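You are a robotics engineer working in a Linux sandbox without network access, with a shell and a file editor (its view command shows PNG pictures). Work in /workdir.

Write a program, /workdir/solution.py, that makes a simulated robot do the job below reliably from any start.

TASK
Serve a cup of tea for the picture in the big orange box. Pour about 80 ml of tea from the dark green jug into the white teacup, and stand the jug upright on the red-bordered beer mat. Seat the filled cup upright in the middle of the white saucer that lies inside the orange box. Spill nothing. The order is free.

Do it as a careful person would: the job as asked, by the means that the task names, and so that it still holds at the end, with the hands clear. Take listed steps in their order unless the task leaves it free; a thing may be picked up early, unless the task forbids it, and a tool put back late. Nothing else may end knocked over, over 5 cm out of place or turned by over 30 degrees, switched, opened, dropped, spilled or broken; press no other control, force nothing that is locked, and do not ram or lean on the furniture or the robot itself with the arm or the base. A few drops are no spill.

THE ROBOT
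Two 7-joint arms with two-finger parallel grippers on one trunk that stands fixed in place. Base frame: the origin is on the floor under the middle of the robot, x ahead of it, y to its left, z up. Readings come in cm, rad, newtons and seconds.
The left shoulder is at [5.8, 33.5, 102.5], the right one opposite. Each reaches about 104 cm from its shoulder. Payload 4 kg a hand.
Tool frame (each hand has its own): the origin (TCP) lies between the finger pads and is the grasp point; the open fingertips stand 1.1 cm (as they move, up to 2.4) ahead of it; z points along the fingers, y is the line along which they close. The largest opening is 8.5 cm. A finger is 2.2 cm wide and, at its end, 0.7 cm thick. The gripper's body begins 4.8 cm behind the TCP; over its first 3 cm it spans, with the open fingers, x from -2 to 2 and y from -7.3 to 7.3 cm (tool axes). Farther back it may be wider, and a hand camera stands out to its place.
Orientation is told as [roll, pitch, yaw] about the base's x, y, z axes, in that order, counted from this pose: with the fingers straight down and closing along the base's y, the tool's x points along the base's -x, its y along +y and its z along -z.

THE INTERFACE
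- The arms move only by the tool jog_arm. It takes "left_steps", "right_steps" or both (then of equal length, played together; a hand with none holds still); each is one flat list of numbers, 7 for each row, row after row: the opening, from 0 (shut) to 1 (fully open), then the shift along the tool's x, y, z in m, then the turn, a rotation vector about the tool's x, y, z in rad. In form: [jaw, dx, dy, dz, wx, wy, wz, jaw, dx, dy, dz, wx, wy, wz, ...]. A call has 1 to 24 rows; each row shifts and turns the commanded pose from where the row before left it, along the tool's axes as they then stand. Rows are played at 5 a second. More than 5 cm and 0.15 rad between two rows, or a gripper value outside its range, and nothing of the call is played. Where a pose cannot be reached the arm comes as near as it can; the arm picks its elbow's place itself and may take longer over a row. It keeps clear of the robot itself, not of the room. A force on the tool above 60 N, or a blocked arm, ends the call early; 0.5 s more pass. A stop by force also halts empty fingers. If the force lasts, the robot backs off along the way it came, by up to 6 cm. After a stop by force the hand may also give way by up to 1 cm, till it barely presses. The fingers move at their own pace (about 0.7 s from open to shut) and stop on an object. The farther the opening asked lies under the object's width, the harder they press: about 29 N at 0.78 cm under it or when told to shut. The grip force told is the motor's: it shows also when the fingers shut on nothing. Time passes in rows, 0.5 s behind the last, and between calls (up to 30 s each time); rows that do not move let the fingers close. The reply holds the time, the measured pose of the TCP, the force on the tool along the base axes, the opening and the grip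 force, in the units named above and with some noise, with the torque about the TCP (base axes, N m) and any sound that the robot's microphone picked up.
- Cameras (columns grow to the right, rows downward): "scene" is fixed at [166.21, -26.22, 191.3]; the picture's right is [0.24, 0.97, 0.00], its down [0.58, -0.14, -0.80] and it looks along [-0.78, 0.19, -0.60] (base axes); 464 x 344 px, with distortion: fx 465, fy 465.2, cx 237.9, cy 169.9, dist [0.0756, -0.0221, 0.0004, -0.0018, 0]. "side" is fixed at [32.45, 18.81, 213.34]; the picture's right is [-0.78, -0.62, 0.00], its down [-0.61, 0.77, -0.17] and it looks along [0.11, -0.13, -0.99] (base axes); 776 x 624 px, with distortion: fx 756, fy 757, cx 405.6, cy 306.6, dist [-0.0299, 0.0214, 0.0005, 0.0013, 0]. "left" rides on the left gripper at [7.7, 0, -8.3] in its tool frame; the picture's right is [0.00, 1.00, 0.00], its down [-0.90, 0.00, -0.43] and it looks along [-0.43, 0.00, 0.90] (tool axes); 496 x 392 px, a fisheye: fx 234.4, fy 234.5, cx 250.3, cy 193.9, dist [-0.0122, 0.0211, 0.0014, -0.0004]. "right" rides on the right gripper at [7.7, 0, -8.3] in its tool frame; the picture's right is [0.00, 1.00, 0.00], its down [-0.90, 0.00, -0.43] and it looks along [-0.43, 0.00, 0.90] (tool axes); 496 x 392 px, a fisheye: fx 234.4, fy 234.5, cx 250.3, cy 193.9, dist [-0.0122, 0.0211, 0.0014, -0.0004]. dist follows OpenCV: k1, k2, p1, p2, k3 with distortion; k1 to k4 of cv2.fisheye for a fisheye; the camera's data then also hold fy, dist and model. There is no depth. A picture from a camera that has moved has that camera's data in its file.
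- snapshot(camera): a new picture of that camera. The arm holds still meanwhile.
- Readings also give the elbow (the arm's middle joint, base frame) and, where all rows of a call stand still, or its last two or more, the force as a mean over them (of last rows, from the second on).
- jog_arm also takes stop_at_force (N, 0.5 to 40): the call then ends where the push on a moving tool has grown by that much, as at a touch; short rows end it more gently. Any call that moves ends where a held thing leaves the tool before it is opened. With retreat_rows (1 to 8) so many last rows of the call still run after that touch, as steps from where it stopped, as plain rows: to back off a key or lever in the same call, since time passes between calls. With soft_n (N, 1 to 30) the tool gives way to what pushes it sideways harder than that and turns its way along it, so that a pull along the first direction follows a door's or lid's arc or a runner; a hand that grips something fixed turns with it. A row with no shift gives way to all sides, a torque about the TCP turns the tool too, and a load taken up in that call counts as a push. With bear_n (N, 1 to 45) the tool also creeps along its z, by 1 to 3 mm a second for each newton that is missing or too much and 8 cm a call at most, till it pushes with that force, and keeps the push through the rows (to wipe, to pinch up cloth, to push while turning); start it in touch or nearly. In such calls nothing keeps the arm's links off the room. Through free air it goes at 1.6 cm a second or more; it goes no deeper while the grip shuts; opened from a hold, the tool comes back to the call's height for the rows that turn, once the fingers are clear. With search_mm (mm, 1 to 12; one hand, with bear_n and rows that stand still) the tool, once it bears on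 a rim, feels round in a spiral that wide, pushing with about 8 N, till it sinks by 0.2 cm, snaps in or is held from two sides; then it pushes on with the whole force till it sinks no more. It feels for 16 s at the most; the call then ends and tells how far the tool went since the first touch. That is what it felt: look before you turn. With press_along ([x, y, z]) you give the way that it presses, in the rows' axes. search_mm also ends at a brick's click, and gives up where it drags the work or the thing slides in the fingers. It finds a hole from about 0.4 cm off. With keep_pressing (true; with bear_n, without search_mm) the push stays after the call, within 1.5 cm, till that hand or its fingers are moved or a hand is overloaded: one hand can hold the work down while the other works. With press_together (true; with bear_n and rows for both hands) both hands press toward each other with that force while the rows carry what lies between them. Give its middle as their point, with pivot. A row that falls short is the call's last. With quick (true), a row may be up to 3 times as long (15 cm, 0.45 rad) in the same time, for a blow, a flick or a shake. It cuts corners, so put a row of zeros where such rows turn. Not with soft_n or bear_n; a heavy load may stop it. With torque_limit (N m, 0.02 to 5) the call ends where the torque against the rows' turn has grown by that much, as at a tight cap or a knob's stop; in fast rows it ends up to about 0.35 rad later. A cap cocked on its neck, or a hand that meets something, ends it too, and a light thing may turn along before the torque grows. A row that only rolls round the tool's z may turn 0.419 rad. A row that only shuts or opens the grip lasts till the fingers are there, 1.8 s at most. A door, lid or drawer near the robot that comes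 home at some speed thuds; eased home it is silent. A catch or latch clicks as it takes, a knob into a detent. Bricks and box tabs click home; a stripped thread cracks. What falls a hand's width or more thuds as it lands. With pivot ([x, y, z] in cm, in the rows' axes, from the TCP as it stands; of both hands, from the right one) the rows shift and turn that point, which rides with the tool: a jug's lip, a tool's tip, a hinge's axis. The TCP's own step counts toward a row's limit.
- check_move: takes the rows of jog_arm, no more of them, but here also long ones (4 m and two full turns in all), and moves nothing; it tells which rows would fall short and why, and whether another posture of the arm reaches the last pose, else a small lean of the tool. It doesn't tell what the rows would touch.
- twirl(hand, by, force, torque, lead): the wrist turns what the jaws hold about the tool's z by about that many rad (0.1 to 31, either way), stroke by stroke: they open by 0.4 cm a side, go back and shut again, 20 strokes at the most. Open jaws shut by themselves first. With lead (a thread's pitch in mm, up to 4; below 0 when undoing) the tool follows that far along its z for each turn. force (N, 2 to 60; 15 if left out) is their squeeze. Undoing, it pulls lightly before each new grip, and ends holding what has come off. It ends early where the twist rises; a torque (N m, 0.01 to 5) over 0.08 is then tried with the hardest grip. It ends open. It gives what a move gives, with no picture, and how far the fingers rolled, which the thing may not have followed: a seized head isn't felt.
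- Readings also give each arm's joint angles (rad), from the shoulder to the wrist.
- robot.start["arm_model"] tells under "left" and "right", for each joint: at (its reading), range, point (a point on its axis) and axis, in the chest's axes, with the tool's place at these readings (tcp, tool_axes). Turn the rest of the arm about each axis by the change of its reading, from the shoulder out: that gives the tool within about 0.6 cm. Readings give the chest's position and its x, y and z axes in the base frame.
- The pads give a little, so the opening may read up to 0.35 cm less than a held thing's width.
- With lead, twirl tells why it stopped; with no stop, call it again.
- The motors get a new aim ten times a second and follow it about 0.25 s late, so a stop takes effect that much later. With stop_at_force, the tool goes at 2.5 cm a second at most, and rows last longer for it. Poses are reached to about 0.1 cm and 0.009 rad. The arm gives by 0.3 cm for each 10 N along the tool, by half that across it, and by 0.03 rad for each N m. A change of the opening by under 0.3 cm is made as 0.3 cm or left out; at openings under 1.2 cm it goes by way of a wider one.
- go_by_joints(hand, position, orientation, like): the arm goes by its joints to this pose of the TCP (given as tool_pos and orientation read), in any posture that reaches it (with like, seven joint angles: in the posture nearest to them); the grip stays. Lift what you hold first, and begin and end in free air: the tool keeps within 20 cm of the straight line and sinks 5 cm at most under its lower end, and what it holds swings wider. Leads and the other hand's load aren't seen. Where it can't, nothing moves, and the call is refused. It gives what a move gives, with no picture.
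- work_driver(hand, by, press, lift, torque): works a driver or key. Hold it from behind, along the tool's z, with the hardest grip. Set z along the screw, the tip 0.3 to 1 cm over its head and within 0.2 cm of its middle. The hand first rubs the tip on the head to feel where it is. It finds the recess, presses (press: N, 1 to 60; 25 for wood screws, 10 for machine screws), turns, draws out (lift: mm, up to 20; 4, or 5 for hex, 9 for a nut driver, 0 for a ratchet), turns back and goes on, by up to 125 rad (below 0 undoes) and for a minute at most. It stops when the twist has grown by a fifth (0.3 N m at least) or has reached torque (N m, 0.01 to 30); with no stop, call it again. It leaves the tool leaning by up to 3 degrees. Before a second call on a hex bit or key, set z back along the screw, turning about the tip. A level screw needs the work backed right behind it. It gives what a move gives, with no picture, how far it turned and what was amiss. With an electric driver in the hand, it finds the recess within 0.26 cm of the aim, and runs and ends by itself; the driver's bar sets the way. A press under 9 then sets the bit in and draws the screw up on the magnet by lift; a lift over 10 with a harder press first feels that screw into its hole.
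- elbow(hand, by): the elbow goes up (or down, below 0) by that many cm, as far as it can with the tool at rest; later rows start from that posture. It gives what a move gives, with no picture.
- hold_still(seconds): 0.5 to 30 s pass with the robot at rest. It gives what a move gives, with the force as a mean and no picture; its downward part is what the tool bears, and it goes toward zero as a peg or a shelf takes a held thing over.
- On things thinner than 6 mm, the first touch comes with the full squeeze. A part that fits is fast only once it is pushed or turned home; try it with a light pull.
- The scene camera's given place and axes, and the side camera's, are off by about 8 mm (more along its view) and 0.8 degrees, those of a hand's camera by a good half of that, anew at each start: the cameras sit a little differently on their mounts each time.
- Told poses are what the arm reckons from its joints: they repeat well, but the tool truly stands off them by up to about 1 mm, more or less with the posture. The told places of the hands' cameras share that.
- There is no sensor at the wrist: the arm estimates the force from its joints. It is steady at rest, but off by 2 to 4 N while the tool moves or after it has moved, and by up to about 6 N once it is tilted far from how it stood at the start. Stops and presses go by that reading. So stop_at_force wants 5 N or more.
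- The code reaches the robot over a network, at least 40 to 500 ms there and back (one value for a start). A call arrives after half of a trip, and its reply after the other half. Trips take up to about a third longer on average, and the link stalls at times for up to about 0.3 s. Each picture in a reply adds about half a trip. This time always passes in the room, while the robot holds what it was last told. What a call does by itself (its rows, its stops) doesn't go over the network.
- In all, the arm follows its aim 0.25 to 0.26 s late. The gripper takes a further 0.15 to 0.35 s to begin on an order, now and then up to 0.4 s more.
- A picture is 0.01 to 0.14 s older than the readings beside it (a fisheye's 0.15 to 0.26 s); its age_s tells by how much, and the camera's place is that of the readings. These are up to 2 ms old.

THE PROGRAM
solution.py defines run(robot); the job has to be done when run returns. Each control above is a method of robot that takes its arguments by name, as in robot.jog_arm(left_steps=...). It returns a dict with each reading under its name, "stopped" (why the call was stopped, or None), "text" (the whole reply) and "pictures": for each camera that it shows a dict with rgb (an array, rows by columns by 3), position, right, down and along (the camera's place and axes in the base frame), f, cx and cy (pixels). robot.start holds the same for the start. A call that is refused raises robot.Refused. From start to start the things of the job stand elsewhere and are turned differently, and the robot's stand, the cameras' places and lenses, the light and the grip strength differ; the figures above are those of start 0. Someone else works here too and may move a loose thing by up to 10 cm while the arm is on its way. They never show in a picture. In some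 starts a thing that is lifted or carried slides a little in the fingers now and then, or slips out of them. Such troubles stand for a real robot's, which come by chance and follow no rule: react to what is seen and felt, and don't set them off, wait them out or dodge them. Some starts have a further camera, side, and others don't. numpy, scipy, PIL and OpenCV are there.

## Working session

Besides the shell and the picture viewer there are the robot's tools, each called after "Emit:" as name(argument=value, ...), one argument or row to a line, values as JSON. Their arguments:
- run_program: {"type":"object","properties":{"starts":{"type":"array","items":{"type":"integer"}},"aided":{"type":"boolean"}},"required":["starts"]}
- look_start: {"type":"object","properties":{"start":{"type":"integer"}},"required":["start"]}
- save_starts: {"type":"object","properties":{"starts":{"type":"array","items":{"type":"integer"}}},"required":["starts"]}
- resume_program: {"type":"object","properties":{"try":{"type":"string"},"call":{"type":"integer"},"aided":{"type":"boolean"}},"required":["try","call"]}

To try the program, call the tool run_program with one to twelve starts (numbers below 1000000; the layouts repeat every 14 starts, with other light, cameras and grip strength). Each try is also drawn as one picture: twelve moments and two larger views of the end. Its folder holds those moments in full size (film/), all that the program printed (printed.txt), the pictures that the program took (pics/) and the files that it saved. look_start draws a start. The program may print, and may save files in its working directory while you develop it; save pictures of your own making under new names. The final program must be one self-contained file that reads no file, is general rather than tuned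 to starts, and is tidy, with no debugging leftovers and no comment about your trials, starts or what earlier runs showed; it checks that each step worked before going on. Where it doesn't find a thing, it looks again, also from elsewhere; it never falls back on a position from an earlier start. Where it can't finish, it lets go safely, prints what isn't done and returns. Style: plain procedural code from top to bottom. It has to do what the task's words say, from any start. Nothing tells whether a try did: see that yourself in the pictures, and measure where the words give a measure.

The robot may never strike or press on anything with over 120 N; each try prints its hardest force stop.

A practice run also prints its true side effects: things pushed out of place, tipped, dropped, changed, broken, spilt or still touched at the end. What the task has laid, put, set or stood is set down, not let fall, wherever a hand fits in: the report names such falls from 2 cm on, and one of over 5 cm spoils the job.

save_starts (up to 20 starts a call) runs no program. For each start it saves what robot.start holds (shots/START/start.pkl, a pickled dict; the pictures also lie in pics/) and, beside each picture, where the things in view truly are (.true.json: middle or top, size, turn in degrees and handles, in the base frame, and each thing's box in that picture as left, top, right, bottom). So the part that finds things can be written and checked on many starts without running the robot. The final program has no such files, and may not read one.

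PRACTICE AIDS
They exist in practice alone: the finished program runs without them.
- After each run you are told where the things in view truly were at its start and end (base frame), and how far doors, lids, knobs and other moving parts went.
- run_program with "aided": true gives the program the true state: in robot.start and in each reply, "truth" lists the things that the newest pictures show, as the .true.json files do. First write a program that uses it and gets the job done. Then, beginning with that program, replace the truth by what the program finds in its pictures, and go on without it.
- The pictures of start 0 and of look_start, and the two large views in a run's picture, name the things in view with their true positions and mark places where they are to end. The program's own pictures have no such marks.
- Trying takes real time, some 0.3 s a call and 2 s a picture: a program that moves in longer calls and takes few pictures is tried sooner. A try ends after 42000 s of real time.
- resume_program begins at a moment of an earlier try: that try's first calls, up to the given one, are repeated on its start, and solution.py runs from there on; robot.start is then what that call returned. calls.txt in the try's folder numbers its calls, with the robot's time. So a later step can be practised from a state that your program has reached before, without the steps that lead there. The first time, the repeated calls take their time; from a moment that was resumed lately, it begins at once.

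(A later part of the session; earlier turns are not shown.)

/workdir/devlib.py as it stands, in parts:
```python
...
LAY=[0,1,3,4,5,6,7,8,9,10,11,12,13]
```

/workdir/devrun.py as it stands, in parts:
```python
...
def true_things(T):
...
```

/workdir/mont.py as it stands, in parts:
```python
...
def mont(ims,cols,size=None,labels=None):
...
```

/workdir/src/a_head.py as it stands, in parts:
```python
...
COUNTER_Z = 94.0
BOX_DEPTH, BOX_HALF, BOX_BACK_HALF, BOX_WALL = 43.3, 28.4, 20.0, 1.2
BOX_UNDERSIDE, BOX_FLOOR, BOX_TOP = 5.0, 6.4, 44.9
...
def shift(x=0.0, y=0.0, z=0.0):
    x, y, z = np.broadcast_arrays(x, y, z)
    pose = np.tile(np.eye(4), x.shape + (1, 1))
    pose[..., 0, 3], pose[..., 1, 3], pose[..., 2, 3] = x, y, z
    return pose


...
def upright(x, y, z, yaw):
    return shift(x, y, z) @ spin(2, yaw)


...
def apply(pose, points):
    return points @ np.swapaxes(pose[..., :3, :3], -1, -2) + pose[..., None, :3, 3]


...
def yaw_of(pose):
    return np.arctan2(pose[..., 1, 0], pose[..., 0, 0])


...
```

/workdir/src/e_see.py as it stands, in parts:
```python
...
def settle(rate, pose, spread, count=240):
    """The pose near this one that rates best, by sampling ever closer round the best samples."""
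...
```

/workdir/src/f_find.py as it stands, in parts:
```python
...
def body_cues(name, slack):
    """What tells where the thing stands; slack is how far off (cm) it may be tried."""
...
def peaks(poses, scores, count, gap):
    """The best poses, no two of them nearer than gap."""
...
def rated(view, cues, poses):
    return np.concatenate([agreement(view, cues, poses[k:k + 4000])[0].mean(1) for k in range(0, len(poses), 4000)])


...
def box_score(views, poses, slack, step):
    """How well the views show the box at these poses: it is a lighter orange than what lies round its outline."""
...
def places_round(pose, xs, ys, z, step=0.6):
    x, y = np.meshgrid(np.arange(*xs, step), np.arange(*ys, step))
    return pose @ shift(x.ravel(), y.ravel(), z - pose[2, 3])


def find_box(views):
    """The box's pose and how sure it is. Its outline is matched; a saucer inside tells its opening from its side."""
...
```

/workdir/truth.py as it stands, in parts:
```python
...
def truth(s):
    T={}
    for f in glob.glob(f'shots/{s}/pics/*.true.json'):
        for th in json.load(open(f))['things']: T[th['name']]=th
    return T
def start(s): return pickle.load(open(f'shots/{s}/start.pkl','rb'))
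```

```bash
cd /workdir && cat src/e_see.py src/f_find.py
```

```text
# ---------------------------------------------------------------- seeing
# A model of a thing is a list of cues. A cue is a line of points on the thing, with two offsets
# across that line as the camera sees it; the colour at the first offset should exceed that at the
# second in a given sense. Colours are logarithms, so exposure and colour cast drop out.

LIGHTER, REDDER = np.array([0.33, 0.34, 0.33]), np.array([1.0, -2.0, 1.0])
GREENER, WHITER, ORANGER = np.array([-1.0, 1.0, 0.0]), np.array([-1.0, 0.3, 0.7]), np.array([1.0, 0.0, -0.4])


def read_view(picture):
    eye = shift(*picture["position"])
    eye[:3, :3] = Rotation.from_matrix(np.transpose([picture[axis] for axis in ("right", "down", "along")])).as_matrix()
    colour = np.log(cv2.GaussianBlur(picture["rgb"].astype(np.float32), (0, 0), 0.7) + 10)
    lens = [picture["f"], picture.get("fy", picture["f"]), picture["cx"], picture["cy"]]
    return {"eye": eye, "colour": colour, "lens": np.float32(lens), "bend": np.float32(picture.get("dist", [0] * 5)),
            "fisheye": picture.get("model") == "fisheye", "depth": np.full(colour.shape[:2], 1000, np.float32)}


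def project(view, points):
    """Pixels of points that are given in the camera's frame."""
    x, y, z = np.moveaxis(points.astype(np.float32), -1, 0)
    k = view["bend"]
    if view["fisheye"]:
        radius = np.hypot(x, y) + 1e-6
        angle = np.arctan2(radius, z)
        square = angle * angle
        scale = angle * (1 + square * (k[0] + square * (k[1] + square * (k[2] + square * k[3])))) / radius
        u, v, outside = x * scale, y * scale, angle > 1.04
    else:
        x, y = x / np.maximum(z, 1), y / np.maximum(z, 1)
        square = x * x + y * y
        scale = 1 + square * (k[0] + square * (k[1] + square * k[4]))
        u = x * scale + 2 * k[2] * x * y + k[3] * (square + 2 * x * x)
        v = y * scale + 2 * k[3] * x * y + k[2] * (square + 2 * y * y)
        outside = square > 1.2
    fx, fy, cx, cy = view["lens"]
    return np.where(outside, np.float32(-9), u * fx + cx), v * fy + cy


def hide(view, balls):
    """Mark what lies behind these balls as hidden."""
    fx, fy, cx, cy = view["lens"]
    rows, columns = view["depth"].shape
    u, v = np.meshgrid((np.arange(1.5, columns, 4) - cx) / fx, (np.arange(1.5, rows, 4) - cy) / fy)
    radius = np.hypot(u, v) + 1e-6
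    angle = radius if view["fisheye"] else np.arctan(radius)
    rays = np.stack([np.sin(angle) * u / radius, np.sin(angle) * v / radius, np.cos(angle)], -1)
    centres = apply(np.linalg.inv(view["eye"]), balls[:, :3])
    along, distance = rays @ centres.T, np.linalg.norm(centres, axis=1)
    met = (along > 0) & (distance ** 2 - along ** 2 < balls[:, 3] ** 2) & (distance > balls[:, 3])
    depth = np.where(met, distance, 1000).min(-1).astype(np.float32)
    view["depth"] = cv2.resize(depth, (columns, rows), interpolation=cv2.INTER_NEAREST)


def colour_at(view, points):
    """Colours at rows of points in the camera's frame; nan where they are hidden or out of the picture."""
    u, v = project(view, points)
    colour = cv2.remap(view["colour"], u, v, cv2.INTER_LINEAR, borderValue=[np.nan] * 3)
    colour[cv2.remap(view["depth"], u, v, cv2.INTER_NEAREST) ** 2 < (points * points).sum(-1)] = np.nan
    return colour


def ring(radius, z, count=36, start=0.0, end=2 * np.pi):
    angle = start + (end - start) * (np.arange(count) + 0.5) / count
    return (np.c_[radius * np.cos(angle), radius * np.sin(angle), np.full(count, z)],
            np.c_[-np.sin(angle), np.cos(angle), np.zeros(count)])


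def line(corners, step):
    points, tangents = [], []
    for a, b in itertools.pairwise(np.array(corners, float)):
        count = int(np.ceil(np.linalg.norm(b - a) / step))
        points += [a + (b - a) * (k + 0.5) / count for k in range(count)]
        tangents += [(b - a) / np.linalg.norm(b - a)] * count
    return np.array(points), np.array(tangents)


def agreement(view, cues, poses):
    """How well each cue is borne out (-1 to 1) at each pose, and how much of it is in sight."""
    poses = (np.linalg.inv(view["eye"]) @ poses).astype(np.float32)
    scores, seen = [], []
    for (points, tangents), first, second, sense, clear in cues:
        points = apply(poses, np.float32(points))
        across = np.cross(np.float32(tangents) @ np.swapaxes(poses[:, :3, :3], 1, 2), -points)
        across /= np.sqrt((across * across).sum(-1, keepdims=True)) + 1e-6
        here, there = colour_at(view, points + first * across), colour_at(view, points + second * across)
        step = np.abs(here - there) @ np.float32(LIGHTER) if sense is None else (here - there) @ np.float32(sense)
        visible = np.isfinite(step)
        step = np.where(visible, step / (np.abs(step) + clear), 0)
        seen.append(visible.mean(1))
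        scores.append(step.mean(1) / np.maximum(seen[-1], 0.5))
    return np.transpose(scores), np.transpose(seen)


def settle(rate, pose, spread, count=240):
    """The pose near this one that rates best, by sampling ever closer round the best samples."""
    chance = np.random.default_rng(0)
    middle, scatter = np.zeros(6), np.diag(np.square(spread))
    for _ in range(7):
        trials = chance.multivariate_normal(middle, scatter, count, method="eigh")
        best = trials[np.argsort(-rate(pose @ small_motion(trials)))[:count // 10]]
        middle, scatter = best.mean(0), 1.3 * np.cov(best.T) + 0.08 * scatter
    return pose @ small_motion(middle)


def finger_cues(slack):
    """The outline of the open finger pads, in the tool's frame."""
    cues = []
    for side in (1, -1):
        corners = [(1.1, 4.96, 0.3), (1.1, 4.96, 1.05), (1.1, 4.26, 1.05), (-1.1, 4.26, 1.05), (-1.1, 4.26, -2.4)]
        outline = line((np.array(corners) * [1, side, 1])[::side], 0.2)
        cues += [(outline, slack, -slack, None, 0.25), (outline, slack, -slack, -WHITER, 0.25)]
    return cues


def camera_error(views):
    """How the fingers seem displaced in pictures of the open hand; the views are in the tool's frame."""
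    usual, pose = np.array([0.55, 0.55, 0.55, 1.0, 1.0, 0.012]), np.eye(4)
    for slack, spread, count in ((0.2, [0.6, 0.6, 0.6, 0, 0, 0.008], 1200), (0.07, [0.1, 0.1, 0.1, 0, 0, 0.008], 240)):
        def rate(poses):
            score = np.mean([agreement(view, finger_cues(slack), poses)[0] for view in views], (0, 2))
            return score - 0.004 * np.square(np.c_[poses[:, :3, 3], rotation_vector(poses)] / usual).sum(1)
        pose = settle(rate, pose, spread, count)
    return pose
# ---------------------------------------------------------------- finding

JUG_RIM = [(-2.75, 1.35), (-3.3, 0.8), (-3.65, 0.3), (-3.65, -0.3), (-3.3, -0.8), (-2.75, -1.35), (-1.95, -2.15)]
HANDLES = {"jug": [(3.5, 0, 7.85), (4.8, 0, 8.0), (5.7, 0, 7.4), (6.15, 0, 6.3), (5.9, 0, 4.3)],
           "cup": [(4.4, 0, 5.0), (5.6, 0, 5.3), (6.6, 0, 4.7), (6.95, 0, 3.6), (6.4, 0, 2.4)]}
SURE = {"jug": 0.3, "cup": 0.3, "mat": 0.3, "saucer": 0.3}


def body_cues(name, slack):
    """What tells where the thing stands; slack is how far off (cm) it may be tried."""
    count = 24 if slack > 0.25 else 60
    if name == "cup":
        rim = ring(3.9, 6.05, count)
        return [(rim, 0, -0.2 - 2 * slack, REDDER, 0.4), (rim, 0, 0.2 + 2 * slack, REDDER, 0.4)]
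    if name == "jug":
        rim = ring(2.87, 8.5, count)
        return [(rim, 0.15 - slack, 0.15 + slack, GREENER - 0.5 * LIGHTER, 0.3), (rim, -0.3, 1.5, GREENER, 0.3),
                (rim, -2.0, 1.5, -LIGHTER, 0.4)]
    if name == "saucer":
        rim = ring(7.2, 2.25, count)
        return [(rim, -0.1 - slack, -0.1 + slack, None, 0.15), (rim, -0.9, 0.9, WHITER, 0.2)]
    square = np.array([(1, -1, 0), (1, 1, 0), (-1, 1, 0), (-1, -1, 0), (1, -1, 0)])
    border, edge = (line(square * half + [0, 0, MAT_HEIGHT], 8 * half / count) for half in (3.8, 4.65))
    return [(border, 0, -0.3 - 2 * slack, REDDER - LIGHTER, 0.2), (edge, -slack - 0.1, slack + 0.1, WHITER + LIGHTER, 0.4)]


def turn_cues(name, slack):
    """What tells how a jug or cup is turned."""
    handle = line(HANDLES[name], 0.3)
    sense = GREENER - 0.5 * LIGHTER if name == "jug" else WHITER + 0.5 * LIGHTER
    cues = [(handle, 0, side * (0.45 + 2 * slack), sense, 0.3) for side in (1, -1)]
    if name == "jug":
        spout = line([(x, y, 8.5) for x, y in [(-1.95, 2.15)] + JUG_RIM], 0.3)
        cues.append((spout, 0.15 - slack, 0.15 + slack, sense, 0.3))
    return cues


def peaks(poses, scores, count, gap):
    """The best poses, no two of them nearer than gap."""
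    found = []
    for _ in range(count):
        found.append(poses[np.argmax(scores)])
        scores = np.where(apart(poses, found[-1]) < gap, -9, scores)
    return found


def rated(view, cues, poses):
    return np.concatenate([agreement(view, cues, poses[k:k + 4000])[0].mean(1) for k in range(0, len(poses), 4000)])


def find(view, name, places):
    """The thing's likeliest pose near these poses, how sure that is, and how sure its turn is."""
    if name == "mat":
        places = np.concatenate([places @ spin(2, yaw) for yaw in np.arange(6) * np.pi / 12])
    results = []
    for pose in peaks(places, rated(view, body_cues(name, 0.35), places), 4, 2.5):
        fine = np.clip(np.linalg.norm(pose[:3, 3] - view["eye"][:3, 3]) / 250, 0.08, 0.24)
        turn = 0.1 * (name == "mat")
        for slack, spread in ((0.24, [0.5, 0.5, 0, 0, 0, turn]), (fine, [0.1, 0.1, 0, 0, 0, turn / 3])):
            cues = body_cues(name, slack)
            pose = settle(lambda poses: rated(view, cues, poses), pose, spread, 100)
        scores, seen = agreement(view, cues, pose[None])
        results.append(((scores.mean() + scores.min()) / 2, seen.min(), pose, fine))
    score, seen, pose, fine = max(results, key=lambda result: result[0])
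    if name not in HANDLES:
        return pose, score, 1.0
    turned = pose @ spin(2, np.radians(np.arange(0, 360, 1.5)))
    scores = rated(view, turn_cues(name, fine), turned)
    return turned[scores.argmax()], score, scores.max()


def box_edges(step):
    """Each edge of the box: a point on it, the normals of the two faces that meet there, and its line."""
    corners = np.array([(x, side * half, z) for x, half in ((0, BOX_HALF), (BOX_DEPTH, BOX_BACK_HALF))
                        for side in (-1, 1) for z in (BOX_UNDERSIDE, BOX_TOP)])
    faces = [(0, 1, 3, 2), (4, 6, 7, 5), (0, 4, 5, 1), (2, 3, 7, 6), (0, 2, 6, 4), (1, 5, 7, 3)]
    normals = {}
    for face in faces:
        for a, b in itertools.pairwise(face + face[:1]):
            normals[a, b] = np.cross(corners[face[1]] - corners[face[0]], corners[face[2]] - corners[face[1]])
    return [(corners[a], normals[a, b], normals[b, a], line(corners[[a, b]], step)) for a, b in normals if a < b]


def box_score(views, poses, slack, step):
    """How well the views show the box at these poses: it is a lighter orange than what lies round its outline."""
    total = np.zeros(len(poses))
    for view in views:
        eye = (np.linalg.inv(poses) @ view["eye"])[:, :3, 3]
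        for centre, first, second, edge in box_edges(step):
            outline = 1.0 * ((eye - centre) @ first > 0) - ((eye - centre) @ second > 0)
            rows = np.flatnonzero(outline)
            if len(rows):
                score, seen = agreement(view, [(edge, -slack, slack, ORANGER, 0.4)], poses[rows])
                total[rows] += outline[rows] * score[:, 0] * np.maximum(seen[:, 0], 0.5)
    return total


def places_round(pose, xs, ys, z, step=0.6):
    x, y = np.meshgrid(np.arange(*xs, step), np.arange(*ys, step))
    return pose @ shift(x.ravel(), y.ravel(), z - pose[2, 3])


def find_box(views):
    """The box's pose and how sure it is. Its outline is matched; a saucer inside tells its opening from its side."""
    x, y, yaw = np.meshgrid(np.arange(10, 111, 4.0), np.arange(-100, 101, 4.0), np.radians(np.arange(-84, 85, 6.0)))
    poses = upright(x.ravel(), y.ravel(), COUNTER_Z, yaw.ravel()) @ shift(-BOX_DEPTH / 2)
    poses = poses[np.linalg.inv(poses)[:, 0, 3] < -15]
    results = []
    for pose in peaks(poses, box_score(views, poses, 3.0, 7.0), 8, 8.0):
        for slack, spread in ((2.0, [2, 2, 0, 0, 0, 0.05]), (1.2, [1, 1, 0, 0, 0, 0.02])):
            pose = settle(lambda trials: box_score(views, trials, slack, 5.0), pose, spread, 80)
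        middle = places_round(pose, (7, 22), (-8, 8), COUNTER_Z + BOX_FLOOR, 0.8)
        saucer = sum(max(rated(view, body_cues("saucer", 0.45), middle).max() - 0.25, 0) for view in views)
        results.append((box_score(views, pose[None], 1.2, 3.0)[0] + 3 * saucer, saucer, pose))
    return sorted(results, key=lambda result: -result[0])
```

```bash
cd /workdir && cat devrun.py devlib.py dv.py e3.py p1.py v3.py v5.py v6.py show.py
```

```text
import pickle
np.set_printoptions(precision=2,suppress=True,linewidth=200)
LOG=[];TRUE={}
class Spy:
    def __init__(s,robot): s.r=robot;s.start=robot.start;s.Refused=robot.Refused;s.tag='';s.note('start',{},robot.start)
    def note(s,n,k,r):
        LOG.append((n,s.tag,k,r))
        for t in r.get('truth') or []: TRUE[t['name']]=t
        extra=[l for l in r['text'].split('\n') if not l.startswith(('left_','right_','chest','time','left joints allow','right joints allow'))]
        if n!='snapshot' and (extra or r['stopped']): print('   [%s %s]'%(n,r.get('time_s')),r['stopped'],extra)
    def __getattr__(s,n):
        def f(**k):
            r=getattr(s.r,n)(**k);s.note(n,k,r);return r
        return f
def dump(): pickle.dump(LOG,open('log.pkl','wb'))
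def true_things(T):
    w={}
    for n,k,o in (('water jug','jug',1.5),('teacup','cup',1.7),('beer mat','mat',0),('saucer','saucer',0)):
        if n not in T: continue
        t=T[n];a=np.radians(t['yaw']);w[k]=upright(t['centre'][0]-o*np.cos(a),t['centre'][1]-o*np.sin(a),t['foot_top_z'][0],a)
    if 'viewing box' in T:
        t=T['viewing box'];w['box']=upright(*t['centre'][:2],94,np.radians(t['yaw']+90))@shift(-22.5)
    elif 'saucer' in T:
        t=T['saucer'];w['box']=upright(*t['centre'][:2],94,np.radians(t['yaw']+90))@shift(-11.5)
    return w
import time,pickle,sys
from truth import *
np.set_printoptions(precision=2,suppress=True,linewidth=200)
def true_things(T):
    w={}
    for n,k,o in (('water jug','jug',1.5),('teacup','cup',1.7),('beer mat','mat',0),('saucer','saucer',0)):
        if n not in T: continue
        t=T[n];a=np.radians(t['yaw']);w[k]=upright(t['centre'][0]-o*np.cos(a),t['centre'][1]-o*np.sin(a),t['foot_top_z'][0],a)
    if 'viewing box' in T:
        t=T['viewing box'];w['box']=upright(*t['centre'][:2],94,np.radians(t['yaw']+90))@shift(-22.5)
    elif 'saucer' in T:
        t=T['saucer'];w['box']=upright(*t['centre'][:2],94,np.radians(t['yaw']+90))@shift(-11.5)
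    return w
def true_world(s):
    d=start(s);w=true_things(truth(s))
    w['arms']={h:read_arm(d,h) for h in HANDS};w['joints']={h:np.array(d[h+'_joint angles']) for h in HANDS}
    return w
LAY=[0,1,3,4,5,6,7,8,9,10,11,12,13]
# dev helpers for vision
import glob
for f in sorted(glob.glob('src/[a-y]_*.py')): exec(open(f).read())
exec(open('devlib.py').read())
from mont import mont
def tool_of(r,h):
    t=shift(*r[h+'_tool_pos']);t[:3,:3]=Rotation.from_euler('xyz',r[h+'_orientation']).as_matrix();return t@FINGERS_DOWN
def snaps(run):
    "(index,tag,camera,picture,last readings,truth dict)"
    L=pickle.load(open(f'runs/{run}/log.pkl','rb'));T={};out=[];R={}
    for i,(n,t,k,r) in enumerate(L):
        if 'left_tool_pos' in r or 'right_tool_pos' in r: R={**R,**{a:b for a,b in r.items() if a!='pictures'}}
        T={**T,**{x['name']:x for x in r.get('truth') or []}}
        for c,p in (r.get('pictures') or {}).items(): out.append((i,t or n,c,p,R,T))
    return out
def draw(pic,view,items,z=1,gamma=0.7):
    im=cv2.resize((((pic['rgb'][...,::-1]/255.)**gamma)*255).astype(np.uint8),None,fx=z,fy=z,interpolation=cv2.INTER_CUBIC)
    for cues,pose,col in items:
        for (P,_),*_ in cues:
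            u,v=project(view,apply(np.linalg.inv(view['eye'])@pose,P))
            for a,b in zip(u,v): cv2.circle(im,(int(((a+.5)*z-.5)*8),int(((b+.5)*z-.5)*8)),6,col,-1,cv2.LINE_AA,3)
    return im
def calib(S,h):
    vs=[]
    for i,t,c,p,R,T in S:
        if c==h and R[h+'_width']>8.4 and not t.endswith((' at','open','near')):
            v=read_view(p);v['eye']=np.linalg.inv(tool_of(R,h))@v['eye'];vs.append(v)
    return camera_error(vs[-5:]),vs
def cview(x,E):
    i,t,c,p,R,T=x;v=read_view(p)
    if c in HANDS: v['eye']=tool_of(R,c)@np.linalg.inv(E[c])@np.linalg.inv(tool_of(R,c))@v['eye']
    return v
def rect(v,P,z,half,px=400,g=0.6):
    a=np.linspace(-half,half,px);X=np.stack(np.broadcast_arrays(a[None],-a[:,None],z),-1)
    col=np.exp(colour_at(v,apply(np.linalg.inv(v['eye'])@P,X)))-10
    im=np.ascontiguousarray((np.clip(np.nan_to_num(col)/255,0,1)**g*255).astype(np.uint8)[...,::-1])
    for x in range(-int(half),int(half)+1):
        for y in range(-int(half),int(half)+1):
            cv2.circle(im,(round((x+half)/(2*half)*(px-1)),round((y+half)/(2*half)*(px-1))),2 if x*y==0 else 1,(255,255,0),-1)
    return im
def robot_balls(d,arms):
    B=[arms['left']['trunk']]
    for h in HANDS:
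        _,pts,_=forward(arms[h],np.array(d[h+'_joint angles'])[None])
        B+=[np.c_[link_centres(pts)[0],ARM_BALLS[:,3]],np.c_[apply(tool_of(d,h),HAND_BALLS[:,:3]),HAND_BALLS[:,3]]]
    return np.concatenate(B)
def run(robot):
    robot=Spy(robot)
    w={'arms':{h:read_arm(robot.start,h) for h in HANDS},'joints':{},'tool':{},'width':{},'jaw':dict.fromkeys(HANDS,OPEN)}
    take_in(w,robot.start);w.update(true_things(TRUE))
    def snap(c,tag):
        robot.tag=tag;r=robot.snapshot(camera=c);robot.tag=''
        p=[x[3] for x in LOG if 'time_s' in x[3]][-1];print(tag,p['time_s'],'w',w['width'][h],'F',p.get(h+'_contact_force'),p.get(h+'_grasp_force'),[(t['name'][-3:],t['centre'],t['yaw'],t['tilt'],{k:v for k,v in t.items() if k not in ('name','centre','yaw','tilt','size','box','handles','foot_top_z')}) for t in r['truth'] if t['name'] in ('water jug','teacup')])
    def pick(name,b):
        travel(robot,w,h,b['first']);print('q err',w['joints'][h]-b['first'])
        snap(h,name+' standoff')
        w.update(true_things(TRUE))
        g=w[name]@b['grasp']
        glide(robot,w,h,[g@shift(z=-4.5)]);snap(h,name+' near')
        glide(robot,w,h,[g],step=0.5,stop_at_force=8);snap(h,name+' at')
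        set_jaw(robot,w,h,SHUT);snap(h,name+' gripped')
        glide(robot,w,h,[shift(z=CARRY_HEIGHT)@g],step=0.5);snap(h,name+' lifted')
    def along(way,grasp):
        glide(robot,w,h,pose_at(spread(way[None],1.4,0.055)[0])@grasp,step=2,turn=0.1)
    def put(name,st,grasp):
        g=pose_at(st)@grasp
        snap(h,name+' above')
        glide(robot,w,h,[shift(z=0.7)@g])
        print('down',play(robot,w,h,between(w['tool'][h],shift(z=-0.8)@g,0.1),stop_at_force=6),w['tool'][h][2,3]-g[2,3]);snap(h,name+' down')
        set_jaw(robot,w,h,OPEN);snap(h,name+' open')
        glide(robot,w,h,[w['tool'][h]@shift(z=-STAND_OFF)],step=1);snap(h,name+' released')
    try:
        h='left'
        park(robot,w,'right')
        P=plan_pick(w,h,'jug','pour');P=plan_pour(w,h,best_of(P,50),np.radians(80));b=choose(plan_put(w,h,'jug',best_of(P,40),w['mat'][:3,3]+[0,0,.2]))
        print(b['way'],b['room'])
        pick('jug',b)
        along(b['way'][1:4],b['grasp']);snap(h,'beside')
        yaw=b['way'][3,3];last=0
        for tip in (15,25,30,35,40,45,50,54,58,62,66,70):
            ts=np.radians(np.linspace(last,tip,int((tip-last)/(2 if tip<=30 else 0.8))+2)[1:]);last=tip
            play(robot,w,h,pose_at(pour_station(w['cup'],yaw,ts))@b['grasp']);snap(h,'tip %d'%tip)
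            if tip>=35: take_in(w,robot.hold_still(seconds=2));snap(h,'tip %d later'%tip)
        snap('scene','scene');snap('side','side')
        play(robot,w,h,pose_at(pour_station(w['cup'],yaw,np.radians(np.linspace(70,0,24))))@b['grasp']);snap(h,'righted')
        along(b['way'][3:-1],b['grasp']);put('jug',b['way'][-1],b['grasp'])
        w.update(true_things(TRUE))
        park(robot,w,'left');h='right'
        b=choose(plan_serve(w,h,best_of(plan_pick(w,h,'cup','serve'),80)));print(b['way'],b['room'])
        pick('cup',b)
        along(b['way'][1:-2],b['grasp']);snap(h,'mouth')
        along(b['way'][-3:-1],b['grasp']);put('cup',b['way'][-1],b['grasp'])
    finally: dump()
for f in ('src/a_head','src/b_arm','src/c_plan','devlib'): exec(open(f'{f}.py').read())
for s in LAY:
    w=true_world(s);w['other_makes_way']=True
    for h in HANDS:
        t=time.time();out=[]
        P=plan_pick(w,h,'jug','pour');out.append(len(P['room']))
        P=plan_pour(w,h,best_of(P,50),np.radians(80));out.append(len(P['room']));b=choose(P);out.append(b and round(b['room'],1))
        P=plan_put(w,h,'jug',best_of(P,40),w['mat'][:3,3]+[0,0,.2]);out.append(len(P['room']));b=choose(P);out.append(b and round(b['room'],1))
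        t1=time.time()-t;t=time.time()
        w2=dict(w,jug=w['mat'])
        P=plan_pick(w2,h,'cup','serve');o2=[len(P['room'])]
        P=plan_serve(w2,h,best_of(P,80));b=choose(P);o2+=[len(P['room']),b and round(b['room'],1)]
        print(s,h,'pour',*out,'%.1fs'%t1,'| serve',*o2,'%.1fs'%(time.time()-t))
exec(open('dv.py').read())
def cupc(e): return [(ring(3.88,6.05,60),0,-0.2-2*e,REDDER,0.4),(ring(3.88,6.05,60),0,0.2+2*e,REDDER,0.4)]
ims=[]
for run in ('011_start7','011_start8'):
    for i,tag,c,p,R,T in snaps(run):
        if not (tag.endswith('later') and int(tag.split()[1])>=54 or tag in('beside','righted','cup near','cup at','cup standoff')): continue
        v=read_view(p);P=true_things(T)['cup']
        for e,sp in ((0.15,[.5,.5,.4,0,0,0]),(0.07,[.1,.1,.2,0,0,0])):
            cu=cupc(e);P=settle(lambda ps,tr:agreement(v,cu,ps)[0].mean(1),P,sp)
        print(run,tag,P[:3,3]-true_things(T)['cup'][:3,3],agreement(v,cu,P[None])[0][0])
        L=np.linalg.inv(P)@v['eye'];a0=np.arctan2(-L[1,3],-L[0,3])
        z=np.arange(7,-0.01,-0.04);ph=a0+np.linspace(-1.5,1.5,120);r=np.interp(z,[0.9,6.2],[3.55,3.7])
        X=np.stack(np.broadcast_arrays(r[:,None]*np.cos(ph),r[:,None]*np.sin(ph),z[:,None]),-1)
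        col=np.exp(colour_at(v,apply(np.linalg.inv(v['eye'])@P,X)))-10
        im=(np.clip(np.nan_to_num(col)/np.nanpercentile(col,98),0,1)**0.7*255).astype(np.uint8)[...,::-1]
        im=cv2.resize(im,None,fx=1.4,fy=2)
        for k in range(8): cv2.line(im,(0,int((7-k)/0.02)),(12,int((7-k)/0.02)),(0,255,0),1)
        cv2.putText(im,tag,(2,14),0,.5,(0,255,255),1);ims.append(im)
cv2.imwrite('my/a.png',mont(ims,10))
exec(open('dv.py').read())
def grid(P,r,step=0.6):
    a=np.arange(-r,r+.01,step);x,y=np.meshgrid(a,a);return upright(P[0,3]+x.ravel()+3.1,P[1,3]+y.ravel()-2.2,P[2,3],0)
for run in sys.argv[1:]:
    S=snaps(run);E={h:calib(S,h)[0] for h in HANDS}
    for x in S:
        i,tag,c,p,R,T=x;W=true_things(T)
        if c not in HANDS or not(tag.endswith(('standoff','near','released')) or tag in('start','beside','mouth','tip 62 later','look')): continue
        v=cview(x,E);o=[];t=time.time()
        for n in ('jug','cup','mat','saucer'):
            if n=='jug' and tag in('beside','tip 62 later') or n=='cup' and tag=='mouth': o.append(' '*34);continue
            P,sc,ts=find(v,n,grid(W[n],13));d=P[:2,3]-W[n][:2,3];dist=np.linalg.norm(W[n][:3,3]-v['eye'][:3,3])
            ok=np.hypot(*d)<2
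            o.append('%s %3d %.2f '%(n[:3],dist,sc)+('%5.2f %5.2f %4d %.2f'%(*d,np.degrees(wrap(yaw_of(P)-yaw_of(W[n]))) if n in HANDLES else 0,ts) if ok else '-'+' '*20))
        print('%-13s %s'%(tag,c[0]),'|'.join(o),'%.1f'%(time.time()-t))
exec(open('dv.py').read())
for s in map(int,sys.argv[1:]):
    d=start(s);W=true_things(truth(s));arms={h:read_arm(d,h) for h in HANDS};V={}
    for c,p in d['pictures'].items():
        V[c]=read_view(p);hide(V[c],robot_balls(d,arms))
    t=time.time();o=[]
    def err(P): D=np.linalg.inv(W['box'])@P@shift(0,28);return np.array([D[0,3],D[1,3]-28,np.degrees(yaw_of(D))])
    for cams in (('scene','left','right','side'),('scene','left','right')):
        res=find_box([V[c] for c in cams if c in V]);sc,sa,P=res[0]
        wrong=max([r[:2] for r in res if abs(err(r[2])).max()>6],default=(0,0))
        o.append('%.2f %.2f (%.2f %.2f) %-18s'%(sc,sa,*wrong,err(P).round(1)))
    print(s,*o,(W['box']@shift(21))[:2,3].round(),'%.1f'%(time.time()-t))
import sys,pickle,cv2,numpy as np
from mont import mont
L=pickle.load(open(sys.argv[1]+'/log.pkl','rb'));cols=int(sys.argv[2]);sel=sys.argv[3:]
P=[(f'{i} {t}',list(r['pictures'].values())[0]['rgb'][...,::-1]) for i,(n,t,k,r) in enumerate(L) if n=='snapshot' and (not sel or t in sel or str(i) in sel)]
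w=min(496,1600//cols);cv2.imwrite('my/a.png',mont([p for _,p in P],cols,(w,w*392//496),[t for t,_ in P]))
```

```bash
cd /workdir && cat truth.py mont.py e7.py; ls runs runs/011_start7 shots/0 shots/0/pics; python - <<'E'
exec(open('dv.py').read())
ims=[]
for s in LAY[:12]:
    d=start(s);p=d['pictures'].get('side',d['pictures']['scene'])
    ims.append(p['rgb'][...,::-1])
cv2.imwrite('my/a.png',mont(ims,4,(400,320),[str(s) for s in LAY[:12]]))
E
```

```text
import json,glob,os,pickle,numpy as np
def truth(s):
    T={}
    for f in glob.glob(f'shots/{s}/pics/*.true.json'):
        for th in json.load(open(f))['things']: T[th['name']]=th
    return T
def start(s): return pickle.load(open(f'shots/{s}/start.pkl','rb'))
import sys,cv2,numpy as np
def mont(ims,cols,size=None,labels=None):
    if size is None: size=(max(i.shape[1] for i in ims),max(i.shape[0] for i in ims))
    rows=(len(ims)+cols-1)//cols
    M=np.zeros((rows*size[1],cols*size[0],3),np.uint8)
    for k,i in enumerate(ims):
        s=min(size[0]/i.shape[1],size[1]/i.shape[0])
        j=cv2.resize(i,(int(i.shape[1]*s),int(i.shape[0]*s)),interpolation=cv2.INTER_AREA if s<1 else cv2.INTER_CUBIC).copy()
        if labels: cv2.putText(j,str(labels[k]),(3,16),0,0.55,(0,255,255),2)
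        r,c=divmod(k,cols); M[r*size[1]:r*size[1]+j.shape[0],c*size[0]:c*size[0]+j.shape[1]]=j
    return M
if __name__=='__main__':
    out,cols,w,h=sys.argv[1],*map(int,sys.argv[2:5])
    fs=sys.argv[5:]
    cv2.imwrite(out,mont([cv2.imread(f) for f in fs],cols,(w,h),[f[-28:] for f in fs]))
def run(robot):
    w={'joints':{},'tool':{},'width':{},'jaw':dict.fromkeys(HANDS,SHUT)};h='right'
    take_in(w,robot.hold_still(seconds=0.5));print(w['joints'][h],w['width'][h])
    glide(robot,w,h,[shift(z=12)@w['tool'][h]])
    T=w['tool'][h];f=T[:3,2]*[1,1,0];f/=np.linalg.norm(f)
    s=-1 if w['joints'][h][6]<0 else 1
    for sg in (s,-s):
        play(robot,w,h,[w['tool'][h]@spin(2,sg*0.1)]);q=w['joints'][h][6];play(robot,w,h,[T])
        if abs(q)<abs(w['joints'][h][6]): break
    play(robot,w,h,[T@spin(2,sg*a) for a in np.linspace(0,2.9,30)])
    a=w['tool'][h];play(robot,w,h,[a@spin(1,x) for x in np.linspace(0,0.35,8)])
    r=robot.hold_still(seconds=8);print(robot.snapshot(camera=h)['truth'])
runs:
003_start0
004_start0
005_start6
006_start0
007_start6
008_start6
009_start5
009_start6
010_start6
011_start7
011_start8
012_start7
013_start8

runs/011_start7:
calls.txt
film
film.png
log.pkl
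pics
printed.txt
solution.py

shots/0:
pics
start.pkl

shots/0/pics:
000_left.json
000_left.png
000_left.true.json
000_right.json
000_right.png
000_right.true.json
000_scene.json
000_scene.png
000_scene.true.json
000_side.json
000_side.png
000_side.true.json
```

View /workdir/my/a.png

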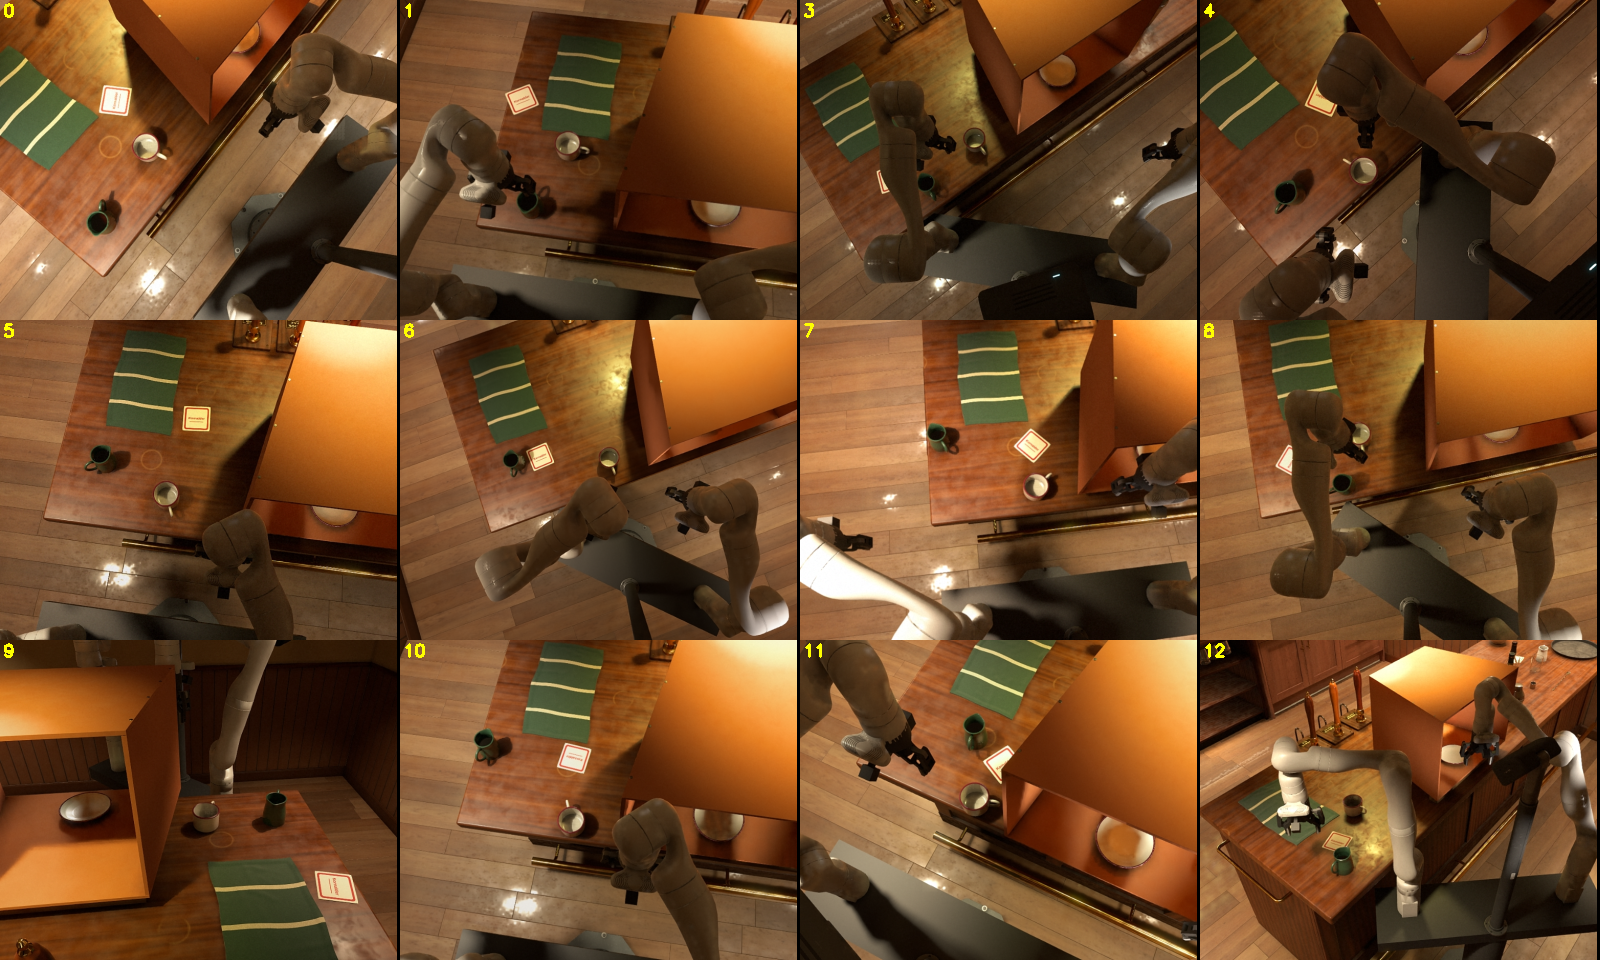

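```bash
cd /workdir && python - <<'E'
exec(open('dv.py').read())
seen={}
for s in range(41):
    if s%14==2: continue
    T=truth(s);W=true_things(T)
    if 'box' not in W: continue
    B=np.linalg.inv(W['box'])
    for n,t in T.items():
        seen.setdefault(n,[]).append(np.r_[apply(B,np.array([t['centre']]))[0],t['size']])
for n,v in seen.items(): v=np.array(v);print(n,len(v),v.min(0).round(1),v.max(0).round(1))
for s in (0,14,28,1,15,29): 
    W=true_things(truth(s));print(s,[(n,W[n][:2,3].round(1),round(np.degrees(yaw_of(W[n])))) for n in W])
E
python p1.py
```

```text
water jug 38 [ 1.2 49.7  4.3 10.5  7.3  8.6] [25.2 79.9  4.3 10.5  7.3  8.6]
teacup 38 [ 2.  36.1  3.1 11.4  8.   6.2] [25.7 51.3  3.1 11.4  8.   6.2]
beer mat 38 [14.9 38.6  0.1  9.4  9.4  0.2] [42.  75.9  0.1  9.4  9.4  0.2]
saucer 38 [11.5 -0.1  7.6 15.  14.6  2.4] [11.6  0.1  7.6 15.  14.6  2.4]
viewing box 29 [22.5 -0.  22.4 57.  45.  44.9] [22.5  0.  22.4 57.  45.  44.9]
0 [('jug', array([57.4, 36.9]), -57), ('cup', array([61.3, 11.5]), -170), ('mat', array([80. ,  5.6]), -59), ('saucer', array([ 62., -34.]), -90), ('box', array([ 50.5, -34. ]), 0)]
14 [('jug', array([57.4, 36.9]), -57), ('cup', array([61.3, 11.5]), -170), ('mat', array([80. ,  5.6]), -59), ('saucer', array([ 62., -34.]), -90), ('box', array([ 50.5, -34. ]), 0)]
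28 [('jug', array([57.4, 36.9]), -57), ('cup', array([61.3, 11.5]), -170), ('mat', array([80. ,  5.6]), -59), ('saucer', array([ 62., -34.]), -90), ('box', array([ 50.5, -34. ]), 0)]
1 [('jug', array([35.1, 18.4]), 0), ('cup', array([55.4, 10.4]), -98), ('mat', array([72.3, 30. ]), -57), ('saucer', array([ 42. , -35.7]), -90), ('box', array([ 30.5, -35.7]), 0)]
15 [('jug', array([35.1, 18.4]), 0), ('cup', array([55.4, 10.4]), -98), ('mat', array([72.3, 30. ]), -57), ('saucer', array([ 42. , -35.7]), -90), ('box', array([ 30.5, -35.7]), 0)]
29 [('jug', array([35.1, 18.4]), 0), ('cup', array([55.4, 10.4]), -98), ('mat', array([72.3, 30. ]), -57), ('saucer', array([ 42. , -35.7]), -90), ('box', array([ 30.5, -35.7]), 0)]
0 left pour 48 0 None 0 None 0.6s | serve 135 55 1.7 0.4s
0 right pour 0 0 None 0 None 0.0s | serve 98 217 1.8 0.3s
1 left pour 53 28 2.6 253 2.6 0.9s | serve 131 0 None 0.3s
1 right pour 0 0 None 0 None 0.0s | serve 20 0 None 0.1s
3 left pour 13 39 1.8 438 1.8 0.7s | serve 135 31 1.9 0.3s
3 right pour 0 0 None 0 None 0.0s | serve 50 117 1.9 0.2s
4 left pour 92 5 1.2 0 None 0.7s | serve 93 0 None 0.2s
4 right pour 10 0 None 0 None 0.2s | serve 57 0 None 0.2s
5 left pour 172 54 3.1 92 2.9 1.0s | serve 144 23 0.6 0.4s
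5 right pour 0 0 None 0 None 0.0s | serve 85 184 1.8 0.3s
6 left pour 143 95 3.2 445 3.2 1.1s | serve 106 27 1.8 0.3s
6 right pour 0 0 None 0 None 0.0s | serve 43 104 1.8 0.2s
7 left pour 173 28 2.2 209 2.2 0.9s | serve 154 5 0.0 0.3s
7 right pour 0 0 None 0 None 0.0s | serve 52 36 1.4 0.2s
8 left pour 126 98 3.0 385 3.0 1.0s | serve 56 3 0.4 0.2s
8 right pour 0 0 None 0 None 0.0s | serve 36 38 1.5 0.1s
9 left pour 135 3 0.6 22 0.6 0.6s | serve 40 0 None 0.1s
9 right pour 0 0 None 0 None 0.1s | serve 0 0 None 0.0s
10 left pour 175 3 0.4 18 0.4 0.8s | serve 115 9 1.0 0.3s
10 right pour 0 0 None 0 None 0.0s | serve 62 4 0.9 0.2s
11 left pour 150 33 3.0 220 3.0 0.9s | serve 131 4 0.1 0.3s
11 right pour 45 0 None 0 None 0.4s | serve 15 7 0.1 0.1s
12 left pour 138 215 3.1 416 3.1 1.1s | serve 73 3 1.0 0.2s
12 right pour 0 0 None 0 None 0.0s | serve 29 21 1.7 0.1s
13 left pour 0 0 None 0 None 0.0s | serve 123 0 None 0.2s
13 right pour 67 3 0.7 11 0.7 0.6s | serve 65 0 None 0.2s
```

```bash
cd /workdir && python - <<'E'
s=open('src/f_find.py').read()
i=s.index('def find_box')
s=s[:i]+'''def find_box(views):
    """The box's pose and how sure it is. Its outline is matched; a saucer inside tells its opening from its side."""
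    floor = places_round(np.eye(4), (0, 120), (-120, 120), COUNTER_Z + BOX_FLOOR, 1.0)
    saucer = sum(cv2.dilate(rated(view, body_cues("saucer", 0.45), floor).reshape(240, 120), np.ones((13, 13))).clip(0.25)
                 - 0.25 for view in views)

    def rate(poses, slack, step):
        x, y = (poses @ shift(BOX_DEPTH / 4))[:, :2, 3].astype(int).T
        return box_score(views, poses, slack, step) + 3 * saucer[(y + 120).clip(0, 239), x.clip(0, 119)]

    x, y, yaw = np.meshgrid(np.arange(10, 111, 4.0), np.arange(-100, 101, 4.0), np.radians(np.arange(-84, 85, 6.0)))
    poses = upright(x.ravel(), y.ravel(), COUNTER_Z, yaw.ravel()) @ shift(-BOX_DEPTH / 2)
    poses = poses[np.linalg.inv(poses)[:, 0, 3] < -15]
    results = []
    for pose in peaks(poses, rate(poses, 3.0, 7.0), 12, 4.0):
        for slack, spread in ((2.0, [2, 2, 0, 0, 0, 0.05]), (1.2, [1, 1, 0, 0, 0, 0.02])):
            pose = settle(lambda trials: rate(trials, slack, 5.0), pose, spread, 80)
        results.append((rate(pose[None], 1.2, 3.0)[0], 0, pose))
    return sorted(results, key=lambda result: -result[0])
'''
open('src/f_find.py','w').write(s)
E
python v6.py 0 1 3 4 5 6 7 8 9 10 11 12 13 23 26 40
```

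```text
0 7.36 0.00 (3.68 0.00) [-0.4  0.7  1.1]   6.25 0.00 (4.85 0.00) [-0.2  0.7  1.2]   [ 72. -34.] 6.7
1 7.26 0.00 (5.59 0.00) [ 0.9 -0.5 -1.3]   5.46 0.00 (4.98 0.00) [ 4.5 -0.9  0.5]   [ 52. -36.] 7.0
3 6.26 0.00 (5.04 0.00) [-0.3 -0.   1.3]   4.19 0.00 (3.54 0.00) [-0.2  0.   1.3]   [82.  5.] 6.7
4 3.91 0.00 (2.76 0.00) [ 1.2 -0.1  0.8]   3.18 0.00 (2.23 0.00) [ 1.2 -0.2  0.9]   [ 14. -73.] 6.8
5 7.57 0.00 (6.09 0.00) [-0.5 -0.2  0.3]   5.60 0.00 (4.77 0.00) [-0.1 -0.2  0.6]   [ 66. -46.] 6.9
6 7.36 0.00 (5.68 0.00) [-0.2 -0.4  0.6]   6.36 0.00 (5.59 0.00) [-0.3 -0.3  0.5]   [81. 13.] 6.7
7 5.97 0.00 (5.31 0.00) [ 0.3  0.3 -0.4]   5.19 0.00 (4.62 0.00) [ 1.   0.  -1.6]   [ 62. -32.] 7.1
8 5.34 0.00 (4.20 0.00) [ 1.9  1.3 -5.1]   4.10 0.00 (3.34 0.00) [-0.1 -0.4  2.1]   [76. 18.] 6.7
9 11.11 0.00 (9.31 0.00) [ 0.7  1.4 -1.4]   7.86 0.00 (6.10 0.00) [ 0.9  1.6 -1.9]   [65. 29.] 6.2
10 6.22 0.00 (4.99 0.00) [-0.2 -0.9  1.4]   5.04 0.00 (3.89 0.00) [ 0.7 -0.7 -0.2]   [ 68. -30.] 6.4
11 5.78 0.00 (3.91 0.00) [-0.5 -0.5  1.8]   3.85 0.00 (2.94 0.00) [-0.3 -0.1  1.2]   [ 55. -35.] 6.3
12 6.28 0.00 (5.36 0.00) [-0.2  0.6 -2.3]   4.06 0.00 (3.94 0.00) [-0.4  0.  -1.1]   [75. 12.] 6.5
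13 6.07 0.00 (3.78 0.00) [-0.2 -2.3 -0.7]   4.93 0.00 (2.70 0.00) [-0.3 -2.2 -0.9]   [ 12. -75.] 6.3
23 4.90 0.00 (4.10 0.00) [ 2.5  0.4 -3.6]   3.71 0.00 (3.10 0.00) [ 0.4  0.1 -1.8]   [65. 29.] 6.5
26 5.21 0.00 (4.63 0.00) [0.1 1.  0.4]      3.33 0.00 (2.98 0.00) [-0.9 -1.6  0.5]   [75. 12.] 6.3
40 5.75 0.00 (4.75 0.00) [ 0.7  0.1 -0.8]   4.32 0.00 (3.79 0.00) [ 0.5 -0.5 -0.1]   [75. 12.] 6.2
```

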